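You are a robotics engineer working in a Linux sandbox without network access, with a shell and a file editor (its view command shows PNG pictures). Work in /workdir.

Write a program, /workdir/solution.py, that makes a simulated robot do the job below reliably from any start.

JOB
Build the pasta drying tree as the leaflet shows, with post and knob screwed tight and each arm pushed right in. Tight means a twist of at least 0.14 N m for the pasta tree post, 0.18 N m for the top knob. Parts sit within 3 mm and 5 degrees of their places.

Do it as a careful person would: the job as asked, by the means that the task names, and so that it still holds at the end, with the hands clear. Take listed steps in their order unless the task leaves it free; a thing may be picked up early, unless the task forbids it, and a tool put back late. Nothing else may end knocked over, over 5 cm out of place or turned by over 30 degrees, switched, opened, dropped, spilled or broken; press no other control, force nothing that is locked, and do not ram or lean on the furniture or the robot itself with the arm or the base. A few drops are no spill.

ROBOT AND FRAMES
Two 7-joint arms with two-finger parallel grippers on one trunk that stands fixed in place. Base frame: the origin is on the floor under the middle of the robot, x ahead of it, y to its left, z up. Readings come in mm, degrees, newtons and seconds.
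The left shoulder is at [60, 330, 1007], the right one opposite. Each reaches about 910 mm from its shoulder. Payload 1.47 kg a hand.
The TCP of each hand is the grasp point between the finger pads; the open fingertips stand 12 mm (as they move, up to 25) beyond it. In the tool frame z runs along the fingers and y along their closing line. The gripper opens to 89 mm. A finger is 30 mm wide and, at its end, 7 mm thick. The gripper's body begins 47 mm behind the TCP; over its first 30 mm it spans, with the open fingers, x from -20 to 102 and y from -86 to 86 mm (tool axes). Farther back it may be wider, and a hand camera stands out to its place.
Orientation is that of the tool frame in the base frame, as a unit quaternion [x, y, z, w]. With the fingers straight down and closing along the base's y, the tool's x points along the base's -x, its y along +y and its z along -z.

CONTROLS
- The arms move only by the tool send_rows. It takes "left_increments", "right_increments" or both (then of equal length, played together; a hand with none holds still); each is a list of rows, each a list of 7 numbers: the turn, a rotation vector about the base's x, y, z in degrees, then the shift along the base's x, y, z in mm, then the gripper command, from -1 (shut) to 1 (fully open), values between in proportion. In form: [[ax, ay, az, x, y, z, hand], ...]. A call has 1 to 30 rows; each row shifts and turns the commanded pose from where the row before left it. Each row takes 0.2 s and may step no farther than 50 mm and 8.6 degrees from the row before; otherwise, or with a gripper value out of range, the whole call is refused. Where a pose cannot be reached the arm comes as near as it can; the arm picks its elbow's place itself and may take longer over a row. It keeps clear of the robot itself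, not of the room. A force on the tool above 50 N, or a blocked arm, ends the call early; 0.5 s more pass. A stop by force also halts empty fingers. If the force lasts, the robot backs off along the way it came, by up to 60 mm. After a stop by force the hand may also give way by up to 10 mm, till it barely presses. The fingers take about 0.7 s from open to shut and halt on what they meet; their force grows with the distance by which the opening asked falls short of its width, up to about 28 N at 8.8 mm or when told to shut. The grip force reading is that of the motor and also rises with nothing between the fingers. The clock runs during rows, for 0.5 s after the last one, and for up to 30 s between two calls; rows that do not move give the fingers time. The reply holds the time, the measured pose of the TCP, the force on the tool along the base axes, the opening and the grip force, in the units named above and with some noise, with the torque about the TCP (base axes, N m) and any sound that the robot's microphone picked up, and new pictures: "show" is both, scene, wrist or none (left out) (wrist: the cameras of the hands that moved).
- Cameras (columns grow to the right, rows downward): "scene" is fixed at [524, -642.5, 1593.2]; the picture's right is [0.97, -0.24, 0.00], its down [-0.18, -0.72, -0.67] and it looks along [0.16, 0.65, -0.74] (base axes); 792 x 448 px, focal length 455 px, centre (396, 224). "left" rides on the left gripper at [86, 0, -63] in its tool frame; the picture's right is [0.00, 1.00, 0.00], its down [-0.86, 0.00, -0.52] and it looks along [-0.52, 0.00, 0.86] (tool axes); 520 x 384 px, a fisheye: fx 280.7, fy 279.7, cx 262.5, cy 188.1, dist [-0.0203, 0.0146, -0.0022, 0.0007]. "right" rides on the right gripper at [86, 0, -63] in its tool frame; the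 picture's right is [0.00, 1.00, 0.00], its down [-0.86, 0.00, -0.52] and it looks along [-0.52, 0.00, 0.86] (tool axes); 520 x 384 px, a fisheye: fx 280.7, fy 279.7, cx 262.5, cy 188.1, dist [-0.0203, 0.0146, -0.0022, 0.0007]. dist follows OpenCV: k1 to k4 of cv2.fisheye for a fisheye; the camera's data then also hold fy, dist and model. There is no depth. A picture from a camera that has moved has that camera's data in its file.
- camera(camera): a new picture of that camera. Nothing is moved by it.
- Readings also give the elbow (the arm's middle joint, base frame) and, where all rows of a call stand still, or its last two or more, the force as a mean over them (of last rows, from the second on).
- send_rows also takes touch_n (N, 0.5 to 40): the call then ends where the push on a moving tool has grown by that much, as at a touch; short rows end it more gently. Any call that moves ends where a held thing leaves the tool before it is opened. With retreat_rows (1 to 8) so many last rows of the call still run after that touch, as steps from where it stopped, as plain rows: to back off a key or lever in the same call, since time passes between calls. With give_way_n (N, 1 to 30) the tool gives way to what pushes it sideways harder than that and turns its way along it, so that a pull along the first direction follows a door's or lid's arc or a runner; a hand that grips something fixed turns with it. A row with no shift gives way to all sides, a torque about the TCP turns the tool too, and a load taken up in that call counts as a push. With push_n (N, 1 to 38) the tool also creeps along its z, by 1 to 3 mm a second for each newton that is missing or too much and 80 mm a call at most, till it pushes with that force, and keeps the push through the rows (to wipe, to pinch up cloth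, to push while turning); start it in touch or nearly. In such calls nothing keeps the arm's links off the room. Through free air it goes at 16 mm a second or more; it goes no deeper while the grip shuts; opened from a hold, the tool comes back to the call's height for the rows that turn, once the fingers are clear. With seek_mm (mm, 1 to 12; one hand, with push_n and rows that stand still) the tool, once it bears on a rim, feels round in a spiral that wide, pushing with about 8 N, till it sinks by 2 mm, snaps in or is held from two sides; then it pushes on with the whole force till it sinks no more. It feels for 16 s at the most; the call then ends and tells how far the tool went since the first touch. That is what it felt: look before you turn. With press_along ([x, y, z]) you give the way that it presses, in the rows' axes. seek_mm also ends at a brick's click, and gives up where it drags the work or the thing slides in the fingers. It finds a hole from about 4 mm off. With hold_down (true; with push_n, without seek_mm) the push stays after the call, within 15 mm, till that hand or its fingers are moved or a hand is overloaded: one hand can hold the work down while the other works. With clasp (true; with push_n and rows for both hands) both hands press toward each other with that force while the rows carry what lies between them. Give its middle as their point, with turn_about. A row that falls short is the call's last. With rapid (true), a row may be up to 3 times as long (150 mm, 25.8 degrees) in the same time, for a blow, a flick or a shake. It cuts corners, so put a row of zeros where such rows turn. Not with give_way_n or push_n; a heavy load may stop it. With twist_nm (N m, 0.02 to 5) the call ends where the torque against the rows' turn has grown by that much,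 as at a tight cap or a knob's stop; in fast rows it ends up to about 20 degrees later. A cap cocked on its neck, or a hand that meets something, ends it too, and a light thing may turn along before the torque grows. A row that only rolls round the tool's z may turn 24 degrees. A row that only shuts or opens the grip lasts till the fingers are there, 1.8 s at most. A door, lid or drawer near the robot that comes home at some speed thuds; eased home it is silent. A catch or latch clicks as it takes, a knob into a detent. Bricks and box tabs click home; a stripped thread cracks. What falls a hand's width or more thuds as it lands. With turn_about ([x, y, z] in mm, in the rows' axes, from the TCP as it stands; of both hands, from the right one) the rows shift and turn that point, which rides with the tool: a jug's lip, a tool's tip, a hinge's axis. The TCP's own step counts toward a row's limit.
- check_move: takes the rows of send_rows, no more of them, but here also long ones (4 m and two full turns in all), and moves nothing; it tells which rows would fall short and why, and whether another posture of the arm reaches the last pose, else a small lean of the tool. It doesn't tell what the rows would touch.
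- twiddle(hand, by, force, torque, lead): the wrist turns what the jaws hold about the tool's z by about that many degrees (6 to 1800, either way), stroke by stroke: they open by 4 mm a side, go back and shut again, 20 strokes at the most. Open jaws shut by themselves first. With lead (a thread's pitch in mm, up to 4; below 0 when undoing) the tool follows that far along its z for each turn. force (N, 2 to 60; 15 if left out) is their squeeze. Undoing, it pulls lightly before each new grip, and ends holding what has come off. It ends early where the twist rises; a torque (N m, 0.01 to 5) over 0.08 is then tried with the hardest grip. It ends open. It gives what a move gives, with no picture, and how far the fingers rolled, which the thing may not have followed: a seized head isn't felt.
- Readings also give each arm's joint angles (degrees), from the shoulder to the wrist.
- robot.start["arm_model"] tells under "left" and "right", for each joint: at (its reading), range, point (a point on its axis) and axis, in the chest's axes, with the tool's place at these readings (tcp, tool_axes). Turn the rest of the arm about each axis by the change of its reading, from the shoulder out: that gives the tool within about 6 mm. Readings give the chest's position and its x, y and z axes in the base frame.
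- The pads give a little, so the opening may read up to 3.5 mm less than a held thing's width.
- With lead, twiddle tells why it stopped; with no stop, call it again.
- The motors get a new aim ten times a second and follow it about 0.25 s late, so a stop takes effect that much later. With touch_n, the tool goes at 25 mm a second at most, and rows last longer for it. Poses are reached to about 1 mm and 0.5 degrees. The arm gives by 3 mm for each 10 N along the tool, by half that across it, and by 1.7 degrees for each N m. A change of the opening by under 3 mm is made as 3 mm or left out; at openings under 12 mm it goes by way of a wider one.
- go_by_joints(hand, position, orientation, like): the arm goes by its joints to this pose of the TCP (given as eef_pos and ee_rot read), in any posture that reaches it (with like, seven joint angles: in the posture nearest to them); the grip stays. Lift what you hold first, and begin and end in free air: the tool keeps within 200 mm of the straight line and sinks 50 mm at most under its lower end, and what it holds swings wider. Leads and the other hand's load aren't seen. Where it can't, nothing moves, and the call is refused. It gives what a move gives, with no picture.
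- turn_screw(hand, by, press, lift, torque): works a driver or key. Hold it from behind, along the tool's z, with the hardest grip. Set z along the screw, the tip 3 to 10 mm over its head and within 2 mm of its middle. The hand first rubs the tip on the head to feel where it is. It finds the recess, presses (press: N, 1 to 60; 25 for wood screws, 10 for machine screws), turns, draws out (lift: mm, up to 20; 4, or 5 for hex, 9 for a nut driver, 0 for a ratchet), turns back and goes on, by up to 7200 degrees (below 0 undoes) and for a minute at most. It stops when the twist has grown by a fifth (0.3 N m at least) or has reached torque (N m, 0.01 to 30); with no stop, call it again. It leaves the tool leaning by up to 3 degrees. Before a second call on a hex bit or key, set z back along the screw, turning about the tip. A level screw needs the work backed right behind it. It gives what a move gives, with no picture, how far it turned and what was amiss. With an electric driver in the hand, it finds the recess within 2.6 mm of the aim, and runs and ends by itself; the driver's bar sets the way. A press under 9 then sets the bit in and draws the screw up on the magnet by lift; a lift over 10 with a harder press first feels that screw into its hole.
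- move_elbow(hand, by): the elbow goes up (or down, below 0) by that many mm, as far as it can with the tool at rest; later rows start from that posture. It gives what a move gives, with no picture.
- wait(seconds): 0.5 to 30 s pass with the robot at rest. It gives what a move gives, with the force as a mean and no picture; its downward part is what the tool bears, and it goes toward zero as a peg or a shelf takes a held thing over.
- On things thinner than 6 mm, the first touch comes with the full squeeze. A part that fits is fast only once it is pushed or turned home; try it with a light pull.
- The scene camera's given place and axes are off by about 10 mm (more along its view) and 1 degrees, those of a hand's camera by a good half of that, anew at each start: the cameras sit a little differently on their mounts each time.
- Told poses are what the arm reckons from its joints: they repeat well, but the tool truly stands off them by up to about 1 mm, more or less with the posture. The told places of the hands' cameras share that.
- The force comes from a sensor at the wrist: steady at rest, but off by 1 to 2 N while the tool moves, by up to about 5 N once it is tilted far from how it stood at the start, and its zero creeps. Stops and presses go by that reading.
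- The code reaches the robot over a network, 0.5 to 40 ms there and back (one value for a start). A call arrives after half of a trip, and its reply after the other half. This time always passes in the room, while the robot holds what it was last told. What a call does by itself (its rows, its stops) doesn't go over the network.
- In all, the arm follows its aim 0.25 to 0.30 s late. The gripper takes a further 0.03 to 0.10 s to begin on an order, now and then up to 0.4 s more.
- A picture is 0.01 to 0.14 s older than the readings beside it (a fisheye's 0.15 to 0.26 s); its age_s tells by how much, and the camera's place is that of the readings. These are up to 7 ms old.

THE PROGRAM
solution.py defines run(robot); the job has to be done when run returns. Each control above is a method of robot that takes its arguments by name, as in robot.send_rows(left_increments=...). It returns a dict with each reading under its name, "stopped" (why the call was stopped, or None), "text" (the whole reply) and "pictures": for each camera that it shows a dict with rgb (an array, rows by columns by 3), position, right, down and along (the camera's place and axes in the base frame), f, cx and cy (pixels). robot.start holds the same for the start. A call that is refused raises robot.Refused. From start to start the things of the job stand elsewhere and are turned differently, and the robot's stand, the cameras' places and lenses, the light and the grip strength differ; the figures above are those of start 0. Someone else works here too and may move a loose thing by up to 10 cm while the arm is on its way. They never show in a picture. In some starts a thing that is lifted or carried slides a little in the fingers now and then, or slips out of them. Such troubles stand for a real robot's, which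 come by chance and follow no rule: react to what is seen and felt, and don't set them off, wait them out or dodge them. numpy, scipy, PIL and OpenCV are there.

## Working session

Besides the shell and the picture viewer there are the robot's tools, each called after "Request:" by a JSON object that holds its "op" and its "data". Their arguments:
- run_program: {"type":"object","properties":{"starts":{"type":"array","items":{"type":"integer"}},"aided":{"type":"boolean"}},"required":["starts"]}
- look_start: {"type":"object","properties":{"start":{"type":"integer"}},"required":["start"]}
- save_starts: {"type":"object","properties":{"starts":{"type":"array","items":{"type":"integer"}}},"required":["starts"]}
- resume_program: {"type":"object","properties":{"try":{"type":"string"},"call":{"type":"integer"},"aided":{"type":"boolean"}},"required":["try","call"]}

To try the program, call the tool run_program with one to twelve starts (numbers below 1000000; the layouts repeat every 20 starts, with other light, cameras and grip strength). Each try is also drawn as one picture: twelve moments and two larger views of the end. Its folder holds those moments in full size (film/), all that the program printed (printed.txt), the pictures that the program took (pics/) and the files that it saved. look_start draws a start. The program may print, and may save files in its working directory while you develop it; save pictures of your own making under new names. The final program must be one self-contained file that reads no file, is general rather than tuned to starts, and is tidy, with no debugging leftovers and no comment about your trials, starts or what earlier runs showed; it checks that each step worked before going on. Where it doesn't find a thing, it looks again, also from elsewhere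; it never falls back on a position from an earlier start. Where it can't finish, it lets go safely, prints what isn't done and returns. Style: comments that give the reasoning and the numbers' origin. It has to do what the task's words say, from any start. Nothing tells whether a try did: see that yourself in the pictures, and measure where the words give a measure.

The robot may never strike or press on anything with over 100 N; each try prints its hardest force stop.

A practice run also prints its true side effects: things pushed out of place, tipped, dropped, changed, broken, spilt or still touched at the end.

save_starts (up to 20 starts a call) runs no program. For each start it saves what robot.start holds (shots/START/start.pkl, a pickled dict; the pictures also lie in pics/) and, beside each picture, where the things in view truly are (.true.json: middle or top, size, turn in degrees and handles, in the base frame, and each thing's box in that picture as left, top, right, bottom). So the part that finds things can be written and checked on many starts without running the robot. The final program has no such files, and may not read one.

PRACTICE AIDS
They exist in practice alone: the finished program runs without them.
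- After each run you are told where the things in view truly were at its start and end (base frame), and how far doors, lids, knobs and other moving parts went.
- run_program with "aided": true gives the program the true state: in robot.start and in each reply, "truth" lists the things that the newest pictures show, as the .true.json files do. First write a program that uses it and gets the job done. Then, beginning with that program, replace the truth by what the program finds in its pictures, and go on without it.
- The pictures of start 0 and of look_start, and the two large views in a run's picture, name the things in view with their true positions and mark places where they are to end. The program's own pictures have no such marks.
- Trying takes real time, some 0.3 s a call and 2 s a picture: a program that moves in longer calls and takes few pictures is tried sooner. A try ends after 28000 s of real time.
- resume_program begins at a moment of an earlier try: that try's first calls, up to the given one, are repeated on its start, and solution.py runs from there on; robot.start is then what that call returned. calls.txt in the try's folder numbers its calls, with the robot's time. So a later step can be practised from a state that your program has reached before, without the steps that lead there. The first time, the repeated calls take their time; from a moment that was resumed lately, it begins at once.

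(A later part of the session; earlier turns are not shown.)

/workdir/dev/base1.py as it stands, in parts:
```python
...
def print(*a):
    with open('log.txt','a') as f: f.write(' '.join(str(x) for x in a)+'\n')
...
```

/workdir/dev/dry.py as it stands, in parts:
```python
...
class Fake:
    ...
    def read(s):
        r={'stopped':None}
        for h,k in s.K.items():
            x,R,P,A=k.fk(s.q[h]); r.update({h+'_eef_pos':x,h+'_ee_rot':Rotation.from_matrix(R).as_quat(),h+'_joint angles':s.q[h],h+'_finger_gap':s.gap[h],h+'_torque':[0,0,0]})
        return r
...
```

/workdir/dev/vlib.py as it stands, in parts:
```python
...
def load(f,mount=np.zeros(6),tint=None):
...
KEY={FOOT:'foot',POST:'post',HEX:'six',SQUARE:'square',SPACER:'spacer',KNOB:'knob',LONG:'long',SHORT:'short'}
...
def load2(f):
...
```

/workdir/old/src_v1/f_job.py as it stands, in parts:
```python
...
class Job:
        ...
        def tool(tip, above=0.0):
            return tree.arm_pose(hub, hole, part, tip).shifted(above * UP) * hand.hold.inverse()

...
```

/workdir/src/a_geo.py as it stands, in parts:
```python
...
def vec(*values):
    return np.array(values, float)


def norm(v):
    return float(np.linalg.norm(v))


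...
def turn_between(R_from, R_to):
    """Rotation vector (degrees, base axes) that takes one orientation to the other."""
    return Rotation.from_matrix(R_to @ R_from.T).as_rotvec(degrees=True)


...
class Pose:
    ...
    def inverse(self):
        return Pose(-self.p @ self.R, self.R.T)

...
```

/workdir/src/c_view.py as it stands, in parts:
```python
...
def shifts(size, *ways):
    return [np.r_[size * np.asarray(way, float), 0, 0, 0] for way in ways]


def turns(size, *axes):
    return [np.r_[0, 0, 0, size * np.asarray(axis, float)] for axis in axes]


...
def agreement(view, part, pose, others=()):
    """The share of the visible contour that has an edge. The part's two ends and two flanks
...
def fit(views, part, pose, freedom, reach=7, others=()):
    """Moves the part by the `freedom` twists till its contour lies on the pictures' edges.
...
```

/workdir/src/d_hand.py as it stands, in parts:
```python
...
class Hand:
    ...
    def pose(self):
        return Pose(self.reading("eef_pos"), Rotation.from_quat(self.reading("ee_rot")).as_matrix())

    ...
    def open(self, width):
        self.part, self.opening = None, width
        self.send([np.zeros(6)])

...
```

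```bash
cd /workdir && sed -n 330,720p src/f_job.py
```

```text
            for hub in {HEX, SQUARE} & set(tree.stack):
                tree.add(hub, tree.pose_of(hub).yaw + tree.turn_of(view, hub))
            z = tree.height_of(view, part)
            if z and abs(z - TREE_Z[part] - above) < 3:
                return True
        return False

    def confirm(self, hand, part, above=0.0, yaw=0.0):
        """Takes the part into the tree's model, provided that it is seen there."""
        self.tree.add(part, yaw, above)
        seen = False
        try:
            seen = self.inspect(hand, part, above)
        finally:
            if not seen:
                del self.tree.stack[part]
        return seen

    def set_post(self):
        hand = self.call(self.left)
        if self.tried is POST and self.confirm(hand, POST, PLAY[POST]):
            return
        self.pick(hand, POST, 0)
        azimuth = hand.bearing(self.tree.frame.p)
        hand.take_posture(hand.level_rest)
        stand_off = Pose(self.over_tree(hand, 960, azimuth, back=70).p, lean(azimuth, 70))
        hand.move(stand_off, step=25)
        self.sight_tree(hand)
        self.tried = POST
        hand.move(self.over_tree(hand, 945, azimuth), self.over_tree(hand, 927, azimuth),
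                  step=20, exact=True)
        self.lower(hand, TREE_Z[POST] + PLAY[POST])
        hand.open(60)
        hand.move(stand_off, step=20)
        if not self.confirm(hand, POST, PLAY[POST]):
            raise Setback("the post isn't seen on the foot")

    def place_tree(self):
        """Stands the tree on its spot, with a hole of each hub pointing straight away from the
        robot: then none lies right behind the post for either shoulder."""
        tree = self.tree
        skew = wrap(tree.pose_of(HEX).yaw, 180) if HEX in tree.stack else 0
        if norm(self.spot - tree.frame.p) < 12 and abs(skew) < 4:
            return
        # It is lifted by its top: the knob, or the post's thin part.
        part, z, width = (KNOB, TREE_Z[KNOB] + 15, KNOB.width) if KNOB in tree.stack else (POST, 1000, 16)
        hand = self.call(min(self.left, self.right, key=lambda h: norm(h.shoulder - tree.frame.p)))
        azimuth = hand.bearing(tree.frame.p) + skew / 2
        self.grip_stack(hand, z, azimuth, width)
        hand.shift(12 * UP, step=4)
        tree.frame, azimuth = standing(self.spot, tree.frame.yaw - skew), azimuth - skew
        hand.move(Pose(tree.point(z + 12), lean(azimuth, 35)), step=8, turn_step=2)
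        hand.move(Pose(tree.point(z - 1), lean(azimuth, 35)), step=2, exact=True)
        hand.open(width + 28)
        if not self.inspect(hand, part):
            raise Setback("the tree isn't seen at its new place")

    def grip_stack(self, hand, z, azimuth, width):
        """Takes hold of the stack at that height, from above."""
        def at(height, back=0.0):
            return Pose(self.tree.point(height) - back * heading(azimuth), lean(azimuth, 35))

        hand.opening = width + 28
        hand.move(at(HIGH + 10, 60), at(z + 45, 60))
        self.sight_tree(hand)
        hand.move(at(z + 45), at(z), step=20, exact=True)
        if not hand.shut_on(width):
            raise Setback("the fingers missed the tree")

    def thread(self, part):
        """Puts a hub, the spacer or the knob on the post."""
        hand, tree = self.call(self.right), self.tree
        above = PLAY.get(part, 0)
        yaw = tree.pose_of(HEX).yaw if part is SQUARE else 0
        if self.tried is part and self.confirm(hand, part, above, yaw):
            return
        # The six-sided hub goes far down the post, which must pass the palm.
        self.pick(hand, part, {HEX: 56, SPACER: 40}.get(part, 35))
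        z = TREE_Z[POST] + 130 - part.low + 10      # the post's stud ends 130 over its middle
        azimuth = hand.bearing(tree.frame.p)
        if part.sides:
            azimuth += wrap(yaw - (self.over_tree(hand, z, azimuth) * hand.hold).yaw, 360 / part.sides)
        stand_off = Pose(self.over_tree(hand, z + 10, azimuth, back=70).p, lean(azimuth, 35))
        self.rise(hand, stand_off.p[2] + 10)
        hand.move(stand_off, step=30)
        self.sight_tree(hand)
        self.tried = part
        hand.move(self.over_tree(hand, z, azimuth), step=20, exact=True)
        self.lower(hand, TREE_Z[part] + above)
        hand.open(part.width + 20)
        if not self.confirm(hand, part, above, yaw):
            raise Setback(f"the {part.name} isn't seen on the post")

    def align_hubs(self):
        """The square hub turns freely till the knob is tight. Two of its faces have to be parallel
        to two of the other hub's."""
        tree = self.tree
        for _ in range(3):
            yaw = tree.pose_of(SQUARE).yaw
            skew = wrap(yaw - tree.pose_of(HEX).yaw, 90)
            if abs(skew) < 2.5:
                return
            hand = self.call(self.right)
            ahead = hand.bearing(tree.frame.p)
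            self.grip_stack(hand, TREE_Z[SQUARE] + 19, ahead + wrap(yaw - ahead, 90), SQUARE.width)
            hand.swing(tree.frame.p, -skew, step=1.0)
            hand.open(SQUARE.width + 20)
            tree.add(SQUARE, yaw - skew)
            self.inspect(hand, SQUARE)
        raise Setback("the hubs aren't in line")

    def stroke(self, hand, way, sweep):
        """Grips, turns clockwise and lets go. Tells whether it met the twist. Pressing down by
        3 mm, about 4 N, keeps the foot flat and in its place."""
        zero = hand.twist
        if not hand.shut_on(way.width):
            raise Setback("the fingers missed what they were to turn")
        hand.send([vec(0, 0, 0, 0, 0, -3)])
        # The sensor's zero shifts as the hand turns, by up to 0.015 N m a degree if it is level.
        # So each piece starts afresh, and a stop only counts if the free hand reads as before.
        pieces = int(np.ceil(sweep / 40))
        met = any(hand.swing(self.tree.frame.p, -sweep / pieces, way.step, twist_nm=way.twist)
                  for _ in range(pieces))
        hand.send([vec(0, 0, 0, 0, 0, 3)])
        hand.open(way.width + 14)
        return met and hand.twist - zero < 0.05

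    def turn_till_stiff(self, part, way):
        """Turns the post or the knob, stroke by stroke. Returns the hand, and whether the twist
        was met as often in a row as the way asks."""
        tree = self.tree

        def at(azimuth, above=0.0):
            return Pose(tree.point(way.z + above), lean(azimuth, tilt))

        # The more upright the hand, the more of a stroke is left to its last joint, and the better
        # it keeps to the axis.
        options = []
        for tilt in way.tilts:
            for hand in (self.left, self.right):
                azimuths = hand.bearing(tree.frame.p) + np.arange(-way.sweep / 2, way.sweep / 2 + 1, 4)
                options.append(([a for a in azimuths if hand.reaches(at(a, 25))], hand, tilt))
        span, hand, tilt = max(options, key=lambda option: len(option[0]))
        if len(span) < 6:
            raise Setback(f"the {part.name} can't be reached")
        sweep, middle = np.ptp(span), np.mean(span)
        stand_off = at(middle, 45).shifted(-70 * heading(middle))
        self.call(hand)
        hand.opening = way.width + 24
        if is_level(stand_off):
            hand.take_posture(hand.level_rest)
        hand.move(stand_off)
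        self.sight_tree(hand)
        hand.move(at(middle, 45), at(middle), step=20)
        met = 0
        for count in range(int(360 * (way.turns + 2) / sweep)):
            hand.move(at(span[-1]), exact=True)
            met = met + 1 if self.stroke(hand, way, sweep) else 0
            tree.add(part, above=PLAY[part] * (1 - count * sweep / 360 / way.turns) if not met and count * sweep < 360 * way.turns else 0)
            if met == way.times:
                break
            if count % 3 == 0:
                hand.move(at(middle))
                hand.raise_elbow()
                self.sight_tree(hand, spin=True)
        hand.move(at(middle), at(middle, 45), stand_off, step=20)
        return hand, met == way.times

    def screw(self, part):
        quick, slow = SCREWING[part]
        self.turn_till_stiff(part, quick)
        self.tree.add(part)
        hand, tight = self.turn_till_stiff(part, slow)
        if not (tight and self.inspect(hand, part)):
            raise Setback(f"the {part.name} isn't tight and right down")

    # ---- the arms
    # They are a sliding fit and creep out at each jolt, so the tree stays put from here on.

    def aside(self, hand, hub, hole):
        """Where the hole lies as seen from the shoulder: 0 is right behind the post."""
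        return wrap(self.tree.hole_azimuth(hub, hole) + 180 - hand.bearing(self.tree.frame.p))

    def plan_arm(self, hand, hub, hole):
        """A near hole is reached from above, with the arm's tip ahead of the fingers. For the
        others the hand rolls about the arm to pass beside the tree, and for the far ones the tip
        is the end behind the fingers. Returns whether the arm is held so, and the roll."""
        aside = self.aside(hand, hub, hole)
        points = surface(self.tree.besides(self.tree.arm_pose(hub, hole)))
        # From the arm's model: these rolls keep the elbow bent and the joints off their stops.
        for roll in np.interp(abs(aside), (35, 57, 85, 125, 140), (72, 48, 24, 18, 0)) + vec(0, 8, -8, 16):
            plan = abs(aside) < 75, np.sign(aside) * roll
            if (hand.reaches(self.beside(hub, hole, plan, 50, 0))
                    and clearance(self.beside(hub, hole, plan, SEAT, 0), 30, points) > 8):
                return plan
        raise Setback(f"a hole of the {hub.name} can't be reached")

    def beside(self, hub, hole, plan, tip, away):
        """The tool pose for an arm with its tip there, drawn that far away from the arm's line."""
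        backwards, roll = plan
        pose = self.tree.arm_pose(hub, hole, tip, roll)
        return pose.shifted(-away * pose.R[:, 0]) * arm_hold(backwards).inverse()

    def come_down(self, hand, goal):
        """Goes over the tree's top to a place beside it."""
        self.rise(hand)
        above = Pose(at_height(goal.p, max(goal.p[2], HIGH + 30)), goal.R)
        hand.move(hand.within_reach(above), goal, step=30)

    def tip(self, hand, hub, hole):
        """How far the tip of the held arm is from the tree's axis."""
        way = heading(self.tree.hole_azimuth(hub, hole))
        return (self.tree.pose_of(hub).p - hand.load[0][1].p) @ way - hand.part.length / 2

    def push(self, hand, hub, hole):
        """Pushes the held arm on till it goes no further; the tree tips at 4 N. Unless it is
        rolled, an arm catches in the hole's mouth. Tells whether it is well inside the hub."""
        way, tip = heading(self.tree.hole_azimuth(hub, hole)), self.tip(hand, hub, hole)
        for count in range(6):
            touched = hand.worm(way, tip - SEAT + 10, 3, (-1) ** count)
            before, tip = tip, self.tip(hand, hub, hole)
            if before - tip < 1:
                break
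        return touched and tip < hub.width / 2 - 8

    def enter(self, hand, hub, hole, roll):
        """Feels the held arm into the hole. It slides in from within about 1.5 mm, and from a little
        more above if it can dip between the pads. The tries lie on rings round that aim."""
        tree, clear = self.tree, hub.width / 2 + 4
        way = heading(tree.hole_azimuth(hub, hole))
        side = np.cross(UP, way)
        aim = tree.arm_pose(hub, hole, clear, roll).shifted((1.6 * np.cos(np.radians(roll)) - 1) * UP)
        for above, aside, _ in [(0, 0, 0), *ring(1.8, 0, 5), *ring(3.6, 0, 9)]:
            hand.move(aim.shifted(aside * side + above * UP) * hand.hold.inverse(), step=10, exact=True)
            if self.push(hand, hub, hole):
                return
            hand.shift(-way * (clear - self.tip(hand, hub, hole)), step=4)
        hand.shift(-way * 15)
        raise Setback(f"a {hand.part.name} didn't go in")

    def push_home(self, hand, hub, hole, plan, tip):
        """An arm that went in askew binds short of the hole's floor. A fresh grip frees it for
        the last push. The hand then leaves along its fingers. Tells whether it felt the floor."""
        part = ARM_OF[hub]
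        hand.open(26)
        hand.move(self.beside(hub, hole, plan, tip, 0).shifted(-UP), step=10, exact=True)
        home = hand.shut_on(part.width)
        if home:
            hand.part, hand.hold = part, arm_hold(plan[0])
            home = self.push(hand, hub, hole)
        hand.open(30)
        hand.move(self.beside(hub, hole, plan, SEAT + 1, 40), step=15)
        hand.move(self.beside(hub, hole, plan, 40, 110), step=30)
        return home

    def look_down(self, hand, hub, hole, aside=50):
        """Looks straight down on an arm's place, so that its droop doesn't count. The camera is
        that far off its line, to the shoulder's side, lest it merge with an arm beneath."""
        tree = self.tree
        azimuth, way = hand.bearing(tree.frame.p), heading(tree.hole_azimuth(hub, hole))
        side = np.cross(way, UP) * np.copysign(1, self.aside(hand, hub, hole))
        self.rise(hand, HIGH + 30)
        upright = Pose(at_height(hand.pose.p, HIGH + 30), lean(azimuth, 31))
        lookout = aimed_at(tree.point(1000) - 80 * way + aside * side, azimuth, 31, 190)
        hand.opening = WIDE
        hand.move(hand.within_reach(upright), hand.within_reach(lookout))
        return self.sight_tree(hand, spin=True)

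    def sight_arm(self, hand, hub, hole):
        """How far the tip of the hole's arm is from the axis, or None if no arm is seen."""
        for aside in (50, -50):
            tip = self.tree.tip_of(self.look_down(hand, hub, hole, aside), hub, hole)
            if tip is not None:
                return tip
        return None

    def insert(self, hand, hub, hole, plan):
        """Fetches an arm and puts it into the hole. Ends holding it."""
        tree, part = self.tree, ARM_OF[hub]
        backwards, roll = plan
        self.pick(hand, part, 25 if backwards else 35)
        if backwards:
            hand.hold = hand.hold * Pose([0, 0, 0], turn([1, 0, 0], 180))
        # From here the camera sees the hub past the fingers.
        tip = -part.length / 2 - 25 if backwards else 40
        self.come_down(hand, self.beside(hub, hole, plan, tip, 130))
        # This slanting view is good to 2 mm only, the one from above to 1.
        before = tree.frame
        self.sight_tree(hand)
        if norm(tree.frame.p - before.p) < 4:
            tree.frame = before
        self.tried = hole
        hand.move(self.beside(hub, hole, plan, 50, 35), self.beside(hub, hole, plan, 42, 0), step=25)
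        self.enter(hand, hub, hole, roll)
        hand.origin = None
        tree.arms.add((hub, hole))

    def add_arm(self, hand, hub):
        """The farthest free hole comes first, so that no arm is in the hand's way."""
        tree, part = self.tree, ARM_OF[hub]
        self.call(hand)
        hole, tip = self.tried, None
        if hole is None:
            hole = min(tree.free_holes(hub), key=lambda h: abs(self.aside(hand, hub, h)))
            if self.missing(part) == hub.sides:     # so that this hand's own camera places the tree
                self.look_down(hand, hub, hole)
        else:
            tip = self.sight_arm(hand, hub, hole)
        plan = self.plan_arm(hand, hub, hole)
        if tip is not None:
            tree.arms.add((hub, hole))
        if (hub, hole) not in tree.arms:
            self.insert(hand, hub, hole, plan)
            tip = self.tip(hand, hub, hole)
        # The eye is good to about 2 mm. If it still doubts, three pushes to the floor outweigh it.
        for count in range(3):
            if not hand.part:
                hand.opening = 26
                self.come_down(hand, self.beside(hub, hole, plan, 40, 110))
                hand.move(self.beside(hub, hole, plan, tip or SEAT, 40), step=25)
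            felt = self.push_home(hand, hub, hole, plan, tip or SEAT)
            tip = self.sight_arm(hand, hub, hole)
            if tip is None and not felt:
                tree.arms.discard((hub, hole))
                break
            if tip is not None and tip < SEAT + 2 or felt and count == 2:
                return
        raise Setback(f"a {part.name} isn't right in")

    # ---- the whole

    def back_off(self):
        """Leaves both hands empty and parked: loose parts go back, the tree is let go."""
        for hand in (self.left, self.right):
            for _ in range(3):
                with suppress(Setback):
                    if hand.part and hand.origin:
                        self.put_back(hand)
                    if not hand.opening:
                        hand.open(min(hand.gap + 20, WIDE))
                    if self.tree and clearance(hand.pose, hand.gap, surface(self.tree.things())) < 15:
                        hand.shift(-60 * hand.pose.axis)
                    self.park(hand)
                    break

    def attempt(self, step, *details):
        self.tried, self.grasps_tried, lost = None, [], False
        for tries_left in range(6)[::-1]:
            try:
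                if lost:
                    self.find_tree()
                return step(*details)
            except Setback as trouble:
                lost = isinstance(trouble, TreeLost)
                self.back_off()
                if not tries_left:
                    raise

    def steps(self):
        """The leaflet's steps."""
        yield "finding the foot", self.get_ready
        yield "the post on the foot", self.set_post
        yield "the post tight", self.screw, POST
        yield "the tree in reach", self.place_tree
        for part in (HEX, SPACER, SQUARE, KNOB):
            yield f"the {part.name} on the post", self.thread, part
        yield "the hubs in line", self.align_hubs
        yield "the knob tight", self.screw, KNOB
        yield "the tree turned for the arms", self.place_tree
        for hand, hub in ((self.left, HEX), (self.right, SQUARE)):
            for number in range(hub.sides):
                yield f"{ARM_OF[hub].name} {number + 1}", self.add_arm, hand, hub


def run(robot):
    job = Job(robot)
    steps = list(job.steps())
    try:
        while steps:
            job.attempt(*steps[0][1:])
            steps.pop(0)
    except Setback as trouble:
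        print(f"Gave up: {trouble}. Not done:", ", ".join(step[0] for step in steps))
    job.back_off()
```

```bash
cd /workdir && cat dev/trace.py && cat /tmp/hs.py && cat dev/mk.sh && cat dev/vlib.py && cat dev/show.py
```

```text
# ================================================================ DEV TRACE
import pickle as _pk, sys as _sys, time as _time, traceback as _tb
np.set_printoptions(precision=1, suppress=True, linewidth=220)
KEY={FOOT:'foot',POST:'post',HEX:'six',SQUARE:'square',SPACER:'spacer',KNOB:'knob',LONG:'long',SHORT:'short'}
class T: n=0; truth=None; calls=0; job=None; last=None
def log(*a):
    with open('log.txt','a') as f: f.write(' '.join(('%.2f'%x if isinstance(x,float) else str(x)) for x in a)+'\n')
def _who(skip=('send','move','shift','feel','swing','stir','worm','open','shut_on','look','_send','_look','_move','w','left','<genexpr>')):
    f=_sys._getframe(1); inner=''
    while f.f_code.co_name in skip: 
        if f.f_code.co_name[0]!='_' and f.f_code.co_name!='send': inner=f.f_code.co_name
        f=f.f_back
    return '%s.%s'%(f.f_code.co_name,inner)
def _true(part,p):
    c=[x for x in (T.truth or []) if KEY[part] in x['name']]
    return min(c,key=lambda x:norm(p-x['centre'])) if c else None
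_send0=Hand.send
def _send(s,rows,**o):
    try: return _send0(s,rows,**o)
    finally:
        r=s.readings; w=_who()
        if not w.endswith('.look'):
            log('  ',w,s.side[0],'t%d'%r['time'],s.pose.p,'az%.1f'%wrap(facing(s.pose)),'F',s.reading('ft_force'),'Tz%.2f'%s.reading('torque')[2],'g%.1f'%s.gap,'J',*np.int32(s.reading('joint angles')),('STOP '+r['stopped'][:60]) if r.get('stopped') else '', *[l for l in r['text'].split('\n') if 'sound' in l or 'hear' in l or 'short' in l])
Hand.send=_send
_cam=None
_look0=Hand.look
def _look(s):
    v=_look0(s); T.n+=1; w=_who(('look','_look','sight_tree','w')).split('.')[0]
    v.name='%03d_%s'%(T.n,w); v.truth=T.truth
    tr=T.job.tree
    st=None if tr is None else dict(frame=(tr.frame.p,tr.frame.R),stack={KEY[k]:(p.p,p.R) for k,p in tr.stack.items()},arms={KEY[h]:[i for g,i in tr.arms if g is h] for h in (HEX,SQUARE)})
    _pk.dump(dict(pic=v.picture,last={k:x for k,x in s.readings.items() if k not in('pictures',)},truth=T.truth,mount=s.mount,tint=s.tint,side=s.side,tree=st,held=(KEY[s.part],s.hold.p,s.hold.R) if s.part else None),open(v.name+'.pkl','wb'))
    log('LOOK',v.name,'t%d'%s.readings['time'],'call',T.calls)
    if s.part:
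        p=s.load[0][1]; x=_true(s.part,p.p)
        if x: log('   held-true',p.p-x['centre'],'ztop',x['foot_top_z'],'tilt',x['tilt'],'yaw',x['yaw'])
    on=[x for x in T.truth or [] if x['centre'][2]>800 or 'foot' in x['name']]
    ax=[x for x in on if 'post' in x['name'] and x['tilt'] is not None]
    if on and w not in('take','survey','calibrate'):
        c=vec(*ax[0]['centre']) if ax else None
        log('   TRUE',*[('%s r%.1f z%d y%d;'%(x['name'][:1].upper(),norm((vec(*x['centre'])-c)[:2]),x['centre'][2],x['yaw']) if 'drying' in x['name'] and c is not None else '%s %s y%d t%d;'%(x['name'].replace('pasta tree ','')[:4],np.int32(x['centre']),x['yaw'],x['tilt'])) for x in on])
    return v
Hand.look=_look
_refit0=refit
def refit(view,part,pose,others=(),*a,**k):
    p,s=_refit0(view,part,pose,others,*a,**k)
    if _sys._getframe(1).f_code.co_name not in('find','<listcomp>'):
        x=_true(part,p.p); log('   refit',part.name,'s',s,'moved',p.p-pose.p,'err',x and p.p-x['centre'])
    return p,s
_find0=find
def find(view,part,*a,**k):
    F=_find0(view,part,*a,**k)
    e=[norm(p.p-_true(part,p.p)['centre']) if _true(part,p.p) else -1 for p in F]
    log('   find',part.name,len(F),np.array(e)); return F
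_cal0=calibrate
def calibrate(views,foot):
    r=_cal0(views,foot); x=_true(FOOT,foot.p); log('   CAL',np.round(r[0],2).tolist(),r[1].p,'s',r[2],x and x['centre']); return r
_loc0=Tree.locate
def _loc(s,view,*a,**k):
    f=s.frame; r=_loc0(s,view,*a,**k); x=_true(POST if POST in s.stack else FOOT,f.p); h=_true(HEX,f.p)
    log('   locate',r,'by',(s.frame.p-f.p)[:2],'%.1f'%wrap(s.frame.yaw-f.yaw),'err',x and (s.frame.p-x['centre'])[:2],HEX in s.stack and h and '%.1f'%wrap(s.pose_of(HEX).yaw-h['yaw'],30),'s',agreement(view,s.shape(s.stack),s.frame,s.arm_things()+list(a[0] if a else ()))); return r
Tree.locate=_loc
_ho0=Tree.height_of
def _ho(s,view,part):
    r=_ho0(s,view,part); x=_true(part,s.pose_of(part).p); log('   height',part.name,r and float(r),'true',x and x['centre'][2],'hub yaw err',*['%.1f'%wrap(s.pose_of(h).yaw-_true(h,s.frame.p)['yaw'],30) for h in (HEX,SQUARE) if h in s.stack and _true(h,s.frame.p)]); return r
Tree.height_of=_ho
_sa0=Tree.tip_of
def _sa(s,view,hub,hole):
    part=ARM_OF[hub]; r=_sa0(s,view,hub,hole); x=_true(part,s.arm_pose(hub,hole).p); h=_true(hub,s.frame.p)
    log('   ARM tip',r if r is None else float(r),'true',x and h and norm((vec(*x['centre'])-h['centre'])[:2])-part.length/2); return r
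Tree.tip_of=_sa
_re0=Hand.raise_elbow
def _re(s):
    j=s.reading('joint angles'); p=s.pose.p; _re0(s)
    if abs(j[2])>20: log('   elbow',j,s.reading('joint angles'),s.pose.p-p,s.readings['text'][:80].replace('\n',' '))
Hand.raise_elbow=_re
_tp0=Hand.take_posture
def _tp(s,g):
    j=s.reading('joint angles'); t=s.readings['time']; _tp0(s,g)
    if s.readings['time']>t: log('   posture',np.int32(j),np.int32(s.reading('joint angles')),s.pose.p,'dt',s.readings['time']-t,s.readings.get('stopped'))
Hand.take_posture=_tp
_mv0=Hand.move
def _move(s,*goals,**k):
    tr=T.job.tree
    if tr is not None and len(tr.stack)>1:
        P=surface(tr.things()); path=[s.pose,*goals]; c=[]
        for a,b in zip(path,path[1:]):
            t=np.r_[b.p-a.p,turn_between(a.R,b.R)]
            c+=[clearance(a.nudged(t*u),max(s.opening,s.gap),P) for u in np.linspace(0,1,8)]
        if min(c)<min(c[0],c[-1],15)-1: log('   NEAR',_who(),np.array(c))
    if not all(s.reaches(g) for g in goals): log('   FAR',_who(),goals[-1].p)
    return _mv0(s,*goals,**k)
Hand.move=_move
_si=Setback.__init__
def _setback(s,*a): log('SETBACK',*a); _si(s,*a)
Setback.__init__=_setback
def _step(name):
    f=getattr(Job,name)
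    def w(s,*a,**k):
        log('== STEP',name,*[getattr(x,'name',getattr(x,'side',x)) for x in a],'call',T.calls,'t',s.left.readings['time'])
        if s.tree is not None:
            tr=s.tree
            _pk.dump(dict(mounts=[(h.mount,h.tint,h.opening) for h in (s.left,s.right)],trays=[s.trays[h] for h in (s.left,s.right)],frame=(tr.frame.p,tr.frame.R),stack={KEY[k]:(p.p,p.R) for k,p in tr.stack.items()},arms={KEY[h]:[i for g,i in tr.arms if g is h] for h in (HEX,SQUARE)},n=T.n,spot=s.spot),open('state_%04d.pk'%T.calls,'wb'))
        return f(s,*a,**k)
    setattr(Job,name,w)
for _n in ('get_ready','set_post','thread','screw','place_tree','align_hubs','add_arm'): _step(_n)
class _Robot:
    def __init__(s,r): s._r=r; s.start=r.start; s.Refused=r.Refused
    def __getattr__(s,n):
        f=getattr(s._r,n)
        def g(**k):
            T.calls+=1; r=f(**k)
            if n=='camera':
                t=r.get('truth'); T.truth=t.get('things',t) if isinstance(t,dict) else t
            return r
        return g
_ji=Job.__init__
def _jinit(s,r): _ji(s,r); T.job=s
Job.__init__=_jinit
def restore(robot):
    job=Job(robot); d=_pk.loads(STATE); K={v:k for k,v in KEY.items()}
    for h,(m,t,o),tray in zip((job.left,job.right),d['mounts'],d['trays']): h.mount,h.tint,h.opening=m,t,o; job.trays[h]=tray
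    job.tree=Tree(Pose(*d['frame'])); job.tree.stack={K[k]:Pose(*p) for k,p in d['stack'].items()}
    job.tree.arms={(K[h],i) for h,a in d['arms'].items() for i in a}; T.n=d['n']; job.spot=d.get('spot',job.tree.frame.p)
    if d['held']:
        h=getattr(job,d['held'][0]); h.part=K[d['held'][1]]; h.hold=Pose(*d['held'][2:])
    return job
_run0=run
def run(robot):
    t=_time.process_time()
    try: (experiment if 'experiment' in globals() else _run0)(_Robot(robot))
    except Exception: log(_tb.format_exc()); print(_tb.format_exc()[-400:])
    log('END cpu',_time.process_time()-t,'calls',T.calls)
import re,glob,numpy as np
for f in sorted(glob.glob('runs/03[347]_start*/log.txt')):
    L=open(f).read().split('\n')
    for i,l in enumerate(L):
        if 'held-true' in l:
            v=np.array(re.findall(r'\[([-0-9. ]+)\]',l)[0].split(),float)
            if np.linalg.norm(v)>2.8: print(f[5:-8],L[i-1].split()[1],l.strip())
#!/bin/sh
# mk.sh final | dev [experiment file]
cd /workdir
if [ "$1" = final ]; then cat src/*.py > solution.py; else cat src/*.py dev/trace.py $2 > solution.py; fi
python -m py_compile solution.py && wc -l solution.py
import pickle,glob,sys,time
for _f in ('a_geo','b_parts','c_view'): exec(open('/workdir/src/%s.py'%_f).read())
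np.set_printoptions(precision=2,suppress=True,linewidth=200)
TINT={}
def load(f,mount=np.zeros(6),tint=None):
    d=pickle.load(open(f,'rb')); l=d['last']
    h=min(('left','right'),key=lambda h:norm(np.array(l[h+'_eef_pos'])-d['pic']['position']))
    if isinstance(mount,dict): mount=mount[h]
    if tint is None:
        k=f.rsplit('/',1)[0]+'/c%s0.pkl'%h[0]
        if k not in TINT: TINT[k]=table_tint(load(k,mount,0))
        tint=TINT[k]
    v=View(d['pic'],Pose(l[h+'_eef_pos'],Rotation.from_quat(l[h+'_ee_rot']).as_matrix()),l[h+'_finger_gap'],mount,tint); v.truth=d['truth']; v.hand=h; v.name=f; return v
def true(v,n): return [x for x in v.truth if n in x['name']]
RUNS=sorted(glob.glob('runs/01[67]_start*'),key=lambda s:int(s.split('start')[1]))
MOUNTS=pickle.load(open('dev/mounts.pkl','rb'))
KEY={FOOT:'foot',POST:'post',HEX:'six',SQUARE:'square',SPACER:'spacer',KNOB:'knob',LONG:'long',SHORT:'short'}
def draw(v,things,sc=2,others=(),text=''):
    hidden=v.blind
    im=cv2.resize(v.rgb[...,::-1],None,fx=sc,fy=sc,interpolation=cv2.INTER_CUBIC)
    cs,_=cv2.findContours(cv2.resize(np.uint8(hidden),None,fx=sc,fy=sc),cv2.RETR_LIST,cv2.CHAIN_APPROX_NONE); cv2.drawContours(im,cs,-1,(255,0,255),1)
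    for part,pose in things:
        P,W=v.contour(part,pose,[o for o in others if o[1] is not pose])
        if len(P)==0: continue
        px,n,s=v.edges(P,W,2); q=v.project(P); ok=(np.linalg.norm(px-q,axis=1)<0.9)&(s>WEAK_EDGE)
        for p,o in zip(q,ok): cv2.circle(im,tuple(np.int32(np.round((p+.5)*sc-.5))),1 if sc>2 else 0,(0,255,0) if o else (0,0,255),-1)
    cv2.putText(im,v.name[5:-4]+' '+text,(4,16),0,0.55,(0,255,255),1)
    return im
def sheet(ims,cols,out='v/a.png'):
    h,w=ims[0].shape[:2]; M=np.zeros((h*-(-len(ims)//cols),w*cols,3),np.uint8)
    for k,i in enumerate(ims): M[k//cols*h:k//cols*h+h,k%cols*w:k%cols*w+w]=i
    cv2.imwrite(out,M)
for _f in ('d_hand','e_tree'): exec(open('/workdir/src/%s.py'%_f).read())
PART={v:k for k,v in KEY.items()}
def load2(f):
    f=glob.glob(f+'*.pkl')[0] if not f.endswith('.pkl') else f
    d=pickle.load(open(f,'rb')); l=d['last']; h=d['side']
    v=View(d['pic'],Pose(l[h+'_eef_pos'],Rotation.from_quat(l[h+'_ee_rot']).as_matrix()),l[h+'_finger_gap'],d['mount'],d['tint']); v.truth=d['truth']; v.name=f; v.side=h; v.last=l
    v.tree=None
    if d['tree']:
        t=d['tree']; v.tree=Tree(Pose(*t['frame'])); v.tree.stack={PART[k]:Pose(*p) for k,p in t['stack'].items()}
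        v.tree.arms={(PART[h],i) for h,a in t['arms'].items() for i in a}
    v.load=[(PART[d['held'][0]],v.tool*Pose(*d['held'][1:]))] if d['held'] else []
    return v
# show.py cols scale run/num ... : saved looks with the program's model drawn in
exec(open('dev/vlib.py').read())
ims=[]
for f in sys.argv[3:]:
    v=load2('runs/'+f); th=(v.tree.things() if v.tree else [])+v.load
    ims.append(draw(v,th,float(sys.argv[2]),th))
sheet(ims,int(sys.argv[1]))
```

```bash
cd /workdir && python /tmp/hs.py 2>&1 | tail -40; grep -n "check_hold" -A32 old/src_v4/f_job.py | head -120
```

```text
034_start10 014_set_post held-true [-1.4 -0.4 -2.4] ztop [832.0, 1086.0] tilt 20 yaw -111.00
034_start10 029_set_post held-true [-1.1 -0.9 -2.5] ztop [831.0, 1085.0] tilt 20 yaw -104.00
037_start11 014_set_post held-true [-0.7 -0.3 -2.8] ztop [831.0, 1084.0] tilt 21 yaw -112.00
037_start17 063_insert held-true [ 0.9 13.2  4. ] ztop [955.0, 979.0] tilt 82 yaw 8.00
037_start19 014_set_post held-true [-1.7 -1.1 -3.1] ztop [831.0, 1085.0] tilt 20 yaw -106.00
037_start19 069_insert held-true [-10.6  -5.4   3.7] ztop [956.0, 982.0] tilt 62 yaw -72.00
037_start19 093_insert held-true [-1.5  0.3 12.5] ztop [1030.0, 1066.0] tilt 13 yaw -60.00
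037_start35 064_insert held-true [-0.8  3.6  0.9] ztop [963.0, 979.0] tilt 81 yaw 3.00
213:    def check_hold(self, hand, view):
214-        """A part may slide between the pads or turn about their closing line. One picture tells
215-        that only roughly, so the hold is changed only for one that fits it much better."""
216-        tool, part = view.tool, hand.part
217-        freedom = shifts(2, tool.R[:, 0], tool.R[:, 2])
218-        if part not in (KNOB, SPACER):      # these show a tilt too poorly
219-            freedom += turns(2, tool.R[:, 1])
220-        pose, score = fit([view], part, tool * hand.hold, freedom, 11)
221-        if score > max(0.6, agreement(view, part, tool * hand.hold) + 0.4):
222-            hand.hold = tool.inverse() * pose
223-
224-    def sight_tree(self, hand, spin=False):
225-        """Looks at the tree, and at what the hand holds, from where the hand is."""
226-        view = hand.look()
227-        if hand.part:
228:            self.check_hold(hand, view)
229-        if not self.tree.locate(view, hand.load, spin):
230-            raise TreeLost("the tree isn't where it was")
231-        return view
232-
233-    def find_tree(self):
234-        """Looks for the tree afresh from above, in case it has been moved."""
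235-        hand, tree = self.call(self.right), self.tree
236-        for y in (0, 120, -120):
237-            hand.move(Pose([560, y, HIGH + 30], lean(0, 31)))
238-            view = hand.look()
239-            for foot in guesses(view, FOOT, resting_poses(FOOT)[0], 1, ()):
240-                yaws = tree.frame.yaw + vec(0, 10, -10, 20, -20, 30, -30)
241-                if tree.locate(view, spin=True, starts=[standing(foot.p, yaw) for yaw in yaws]):
242-                    return
243-        raise TreeLost("the tree wasn't found again")
244-
245-    # ---- the stack
246-
247-    def over_tree(self, hand, z, azimuth, back=0.0):
248-        """The tool pose that holds its part upright on the tree's axis, or `back` short of it."""
249-        tool = standing(self.tree.point(z)) * hand.hold.inverse()
250-        return tool.swung(self.tree.frame.p, azimuth - facing(tool)).shifted(-back * heading(azimuth))
251-
252-    def lower(self, hand, z):
253-        """Lowers the part till it rests, which has to be at about that height. Where it catches
254-        on an edge, ever wider circles find the way; the foot would slide under a harder search."""
255-        def left():
256-            return hand.load[0][1].p[2] - z
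257-
258-        catches, level = 0, np.inf
259-        for _ in range(15):
260-            if left() < 10 or not hand.feel((7 - left()) * UP, 4):
```

```bash
cd /workdir && cat > dev/t6.py <<'EOF'
# held-part fit on the saved looks
exec(open('dev/vlib.py').read())
import re
from multiprocessing import Pool
def one(f):
    d=pickle.load(open(f,'rb'))
    if not d['held']: return None
    v=load2(f); part,pose=v.load[0]; tool=v.tool
    x=min([x for x in v.truth if KEY[part] in x['name']],key=lambda x:norm(pose.p-x['centre']),default=None)
    fr=shifts(5,tool.R[:,0],tool.R[:,2],0.2*tool.R[:,1])+turns(5,tool.R[:,1])
    a0=agreement(v,part,pose)
    p,s=fit([v],part,pose,fr,7)
    loc=pose.inverse()*p
    ends=[loc(vec(0,0,z))-vec(0,0,z) for z in (part.low,0,part.high)]
    return '%-28s %-6s true %5.1f a0 %.2f s %.2f  ends %s  mid %s ang %.1f'%(f[5:-4],KEY[part],norm(pose.p-x['centre']) if x else -1,a0,s,np.array([norm(e) for e in ends]),loc.p,turn_between(pose.R,p.R)@tool.R[:,1])
fs=sorted(sum([glob.glob('runs/037_start*/*_%s.pkl'%k) for k in ('insert','thread','set_post')],[]))
with Pool(8) as P: R=[r for r in P.map(one,fs) if r]
print('\n'.join(sorted(R,key=lambda r:r.split()[1])))
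EOF
nproc; python dev/t6.py > /tmp/t6.txt; wc -l /tmp/t6.txt; grep -v " long \| short " /tmp/t6.txt | cut -c1-150
```

```text
2
172 /tmp/t6.txt
037_start0/045_thread        knob   true   0.7 a0 0.68 s 0.94  ends [2.91 1.73 1.72]  mid [ 0.79 -0.11  1.54] ang 5.5
037_start1/045_thread        knob   true   1.2 a0 0.62 s 1.00  ends [2.92 1.42 1.96]  mid [0.46 0.44 1.26] ang 6.9
037_start10/045_thread       knob   true   0.8 a0 0.58 s 1.00  ends [1.61 0.99 2.48]  mid [-0.54  0.09  0.83] ang 6.2
037_start11/045_thread       knob   true   1.5 a0 0.35 s 0.96  ends [2.48 0.85 0.89]  mid [ 0.8   0.2  -0.18] ang 5.6
037_start17/045_thread       knob   true   0.8 a0 0.69 s 0.95  ends [2.1  0.4  2.47]  mid [-0.19  0.16 -0.31] ang 7.6
037_start18/045_thread       knob   true   1.3 a0 0.38 s 0.95  ends [2.45 0.75 1.41]  mid [ 0.57  0.01 -0.49] ang 6.2
037_start19/045_thread       knob   true   0.8 a0 0.43 s 1.00  ends [2.59 1.31 1.52]  mid [ 0.74 -0.84  0.68] ang 5.6
037_start34/045_thread       knob   true   1.3 a0 0.64 s 1.00  ends [2.93 1.81 1.31]  mid [1.17 0.41 1.32] ang 4.6
037_start35/045_thread       knob   true   0.9 a0 0.58 s 1.00  ends [3.13 2.2  1.72]  mid [1.3  0.18 1.76] ang 4.2
037_start5/042_thread        knob   true   1.1 a0 0.46 s 1.00  ends [2.87 0.83 1.5 ]  mid [ 0.7  -0.23  0.39] ang 7.2
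037_start6/046_thread        knob   true   1.0 a0 0.76 s 0.97  ends [2.46 0.21 2.04]  mid [0.21 0.04 0.04] ang 7.6
037_start9/054_thread        knob   true   1.5 a0 0.56 s 1.00  ends [3.24 1.7  1.25]  mid [ 1.2 -0.   1.2] ang 6.0
037_start0/014_set_post      post   true   0.7 a0 0.81 s 0.93  ends [1.39 1.02 1.02]  mid [-0.31 -0.13  0.97] ang -0.3
037_start1/014_set_post      post   true   2.5 a0 0.78 s 0.78  ends [0.92 0.54 1.63]  mid [ 0.44 -0.01 -0.31] ang -0.6
037_start10/014_set_post     post   true   2.6 a0 0.71 s 0.70  ends [0.61 0.49 0.43]  mid [ 0.25  0.18 -0.38] ang 0.1
037_start11/014_set_post     post   true   2.9 a0 0.76 s 0.83  ends [0.91 0.53 1.26]  mid [ 0.25  0.43 -0.19] ang -0.5
037_start17/014_set_post     post   true   0.6 a0 0.96 s 0.97  ends [1.25 0.13 1.33]  mid [ 0.12 -0.06 -0.01] ang -0.6
037_start18/014_set_post     post   true   2.0 a0 0.86 s 0.97  ends [1.85 0.79 0.81]  mid [-0.53  0.37  0.46] ang -0.5
037_start19/014_set_post     post   true   3.6 a0 0.71 s 0.94  ends [2.6  2.1  2.15]  mid [-0.41  0.19  2.05] ang -0.5
037_start34/014_set_post     post   true   0.6 a0 0.94 s 0.94  ends [0.85 0.3  1.14]  mid [ 0.21  0.19 -0.1 ] ang -0.5
037_start35/014_set_post     post   true   0.6 a0 0.95 s 0.97  ends [0.68 0.45 0.62]  mid [-0.01  0.43  0.13] ang -0.2
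037_start5/014_set_post      post   true   0.9 a0 0.80 s 0.88  ends [0.58 0.58 0.58]  mid [ 0.01  0.48 -0.32] ang 0.0
037_start6/014_set_post      post   true   0.8 a0 0.96 s 0.97  ends [2.6  0.95 1.27]  mid [-0.61 -0.15  0.71] ang -0.8
037_start9/014_set_post      post   true   0.5 a0 0.71 s 0.81  ends [3.66 1.21 1.31]  mid [ 1.07 -0.56 -0.09] ang 1.1
037_start0/030_thread        six    true   1.1 a0 0.27 s 0.56  ends [7.96 4.49 3.13]  mid [ 2.18 -1.82  3.48] ang 17.9
037_start1/030_thread        six    true   0.4 a0 0.66 s 0.75  ends [1.19 1.12 1.21]  mid [0.17 0.4  1.03] ang 2.0
037_start10/030_thread       six    true   0.4 a0 0.63 s 0.70  ends [0.4  0.43 0.69]  mid [-0.01  0.42  0.08] ang 1.6
037_start11/030_thread       six    true   0.3 a0 0.37 s 0.48  ends [5.74 3.12 2.  ]  mid [-1.88  1.17  2.2 ] ang -13.0
037_start17/030_thread       six    true   0.9 a0 0.72 s 0.71  ends [0.71 0.19 0.36]  mid [ 0.18 -0.05 -0.02] ang 2.3
037_start18/030_thread       six    true   0.7 a0 0.72 s 0.68  ends [1.39 0.51 0.78]  mid [ 0.41  0.03 -0.3 ] ang 4.4
037_start19/030_thread       six    true   1.8 a0 0.54 s 0.64  ends [1.65 0.62 1.1 ]  mid [ 0.07 -0.5  -0.35] ang 5.6
037_start34/030_thread       six    true   0.8 a0 0.65 s 0.78  ends [0.88 0.59 0.65]  mid [ 0.44  0.4  -0.01] ang 2.2
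037_start35/030_thread       six    true   0.7 a0 0.72 s 0.84  ends [1.04 1.08 1.26]  mid [-0.01  0.64  0.87] ang 1.7
037_start5/027_thread        six    true   0.4 a0 0.86 s 0.93  ends [0.92 0.58 0.65]  mid [-0.1  -0.56  0.11] ang 2.4
037_start6/029_thread        six    true   0.6 a0 0.79 s 0.78  ends [0.65 0.41 0.6 ]  mid [-0.01 -0.11 -0.4 ] ang 2.1
037_start9/039_thread        six    true   0.7 a0 0.87 s 0.87  ends [1.02 0.43 0.43]  mid [ 0.22 -0.26  0.26] ang 2.9
037_start0/035_thread        spacer true   0.8 a0 0.98 s 1.00  ends [0.69 0.7  0.7 ]  mid [ 0.26 -0.42  0.49] ang -0.1
037_start1/035_thread        spacer true   0.3 a0 0.98 s 0.88  ends [2.82 2.42 2.19]  mid [0.95 0.65 2.12] ang 1.9
037_start10/035_thread       spacer true   0.6 a0 0.78 s 0.98  ends [1.19 1.15 1.12]  mid [-0.45  0.39  0.99] ang -0.3
037_start11/035_thread       spacer true   0.8 a0 0.96 s 0.98  ends [0.58 0.5  0.44]  mid [-0.35  0.07  0.35] ang -0.3
037_start17/035_thread       spacer true   0.8 a0 1.00 s 1.00  ends [0.46 0.46 0.46]  mid [-0.4  -0.08 -0.21] ang -0.0
037_start18/035_thread       spacer true   1.5 a0 0.62 s 0.90  ends [2.1  2.09 2.08]  mid [-0.21  0.11 -2.08] ang -0.2
037_start19/035_thread       spacer true   1.0 a0 0.90 s 0.99  ends [0.78 0.77 0.77]  mid [ 0.26 -0.72  0.11] ang 0.1
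037_start34/035_thread       spacer true   1.8 a0 0.53 s 0.99  ends [1.07 1.01 0.97]  mid [-0.7   0.62  0.39] ang -0.2
037_start35/035_thread       spacer true   1.1 a0 0.82 s 0.96  ends [1.52 1.02 0.81]  mid [-0.56 -0.3   0.8 ] ang -1.7
037_start5/032_thread        spacer true   0.5 a0 0.92 s 0.82  ends [4.75 4.86 5.05]  mid [1.15 0.11 4.72] ang -1.7
037_start6/034_thread        spacer true   1.0 a0 0.99 s 1.00  ends [3.21 1.76 0.77]  mid [-1.6  -0.15 -0.72] ang -4.0
037_start9/044_thread        spacer true   0.6 a0 0.97 s 0.98  ends [0.56 0.57 0.63]  mid [0.11 0.01 0.56] ang -0.4
037_start0/040_thread        square true   0.4 a0 0.68 s 0.76  ends [3.51 3.15 2.91]  mid [-1.46 -0.35 -2.77] ang -3.1
037_start1/040_thread        square true   1.0 a0 0.86 s 0.92  ends [2.62 2.19 1.88]  mid [-1.33  0.28 -1.71] ang -2.9
037_start10/040_thread       square true   0.4 a0 0.74 s 0.74  ends [0.65 0.59 0.53]  mid [ 0.31 -0.19  0.46] ang 0.5
037_start11/040_thread       square true   0.8 a0 0.33 s 0.75  ends [3.29 2.93 2.79]  mid [-0.97 -0.07 -2.76] ang -3.7
037_start17/040_thread       square true   0.3 a0 0.71 s 0.73  ends [2.5  2.22 2.03]  mid [-1.1   0.17 -1.92] ang -2.2
037_start18/040_thread       square true   0.5 a0 0.45 s 0.75  ends [0.73 0.89 1.06]  mid [-0.82  0.12 -0.32] ang 0.8
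037_start19/040_thread       square true   1.2 a0 0.57 s 0.79  ends [3.29 2.98 2.77]  mid [-1.36 -0.58 -2.58] ang -2.7
037_start34/040_thread       square true   0.6 a0 0.80 s 0.82  ends [5.   4.43 4.05]  mid [-2.22  0.36 -3.81] ang -4.6
037_start35/040_thread       square true   0.8 a0 0.67 s 0.64  ends [1.07 1.03 1.01]  mid [ 0.16 -0.26  0.98] ang 0.8
037_start5/037_thread        square true   0.5 a0 0.55 s 0.81  ends [0.95 0.82 0.7 ]  mid [ 0.69 -0.09  0.44] ang 0.7
037_start6/041_thread        square true   1.1 a0 0.86 s 0.95  ends [0.97 0.89 0.91]  mid [-0.1   0.39 -0.79] ang -1.3
037_start9/049_thread        square true   0.8 a0 0.63 s 0.61  ends [1.92 2.01 2.15]  mid [-0.66  0.03 -1.9 ] ang 1.5
```

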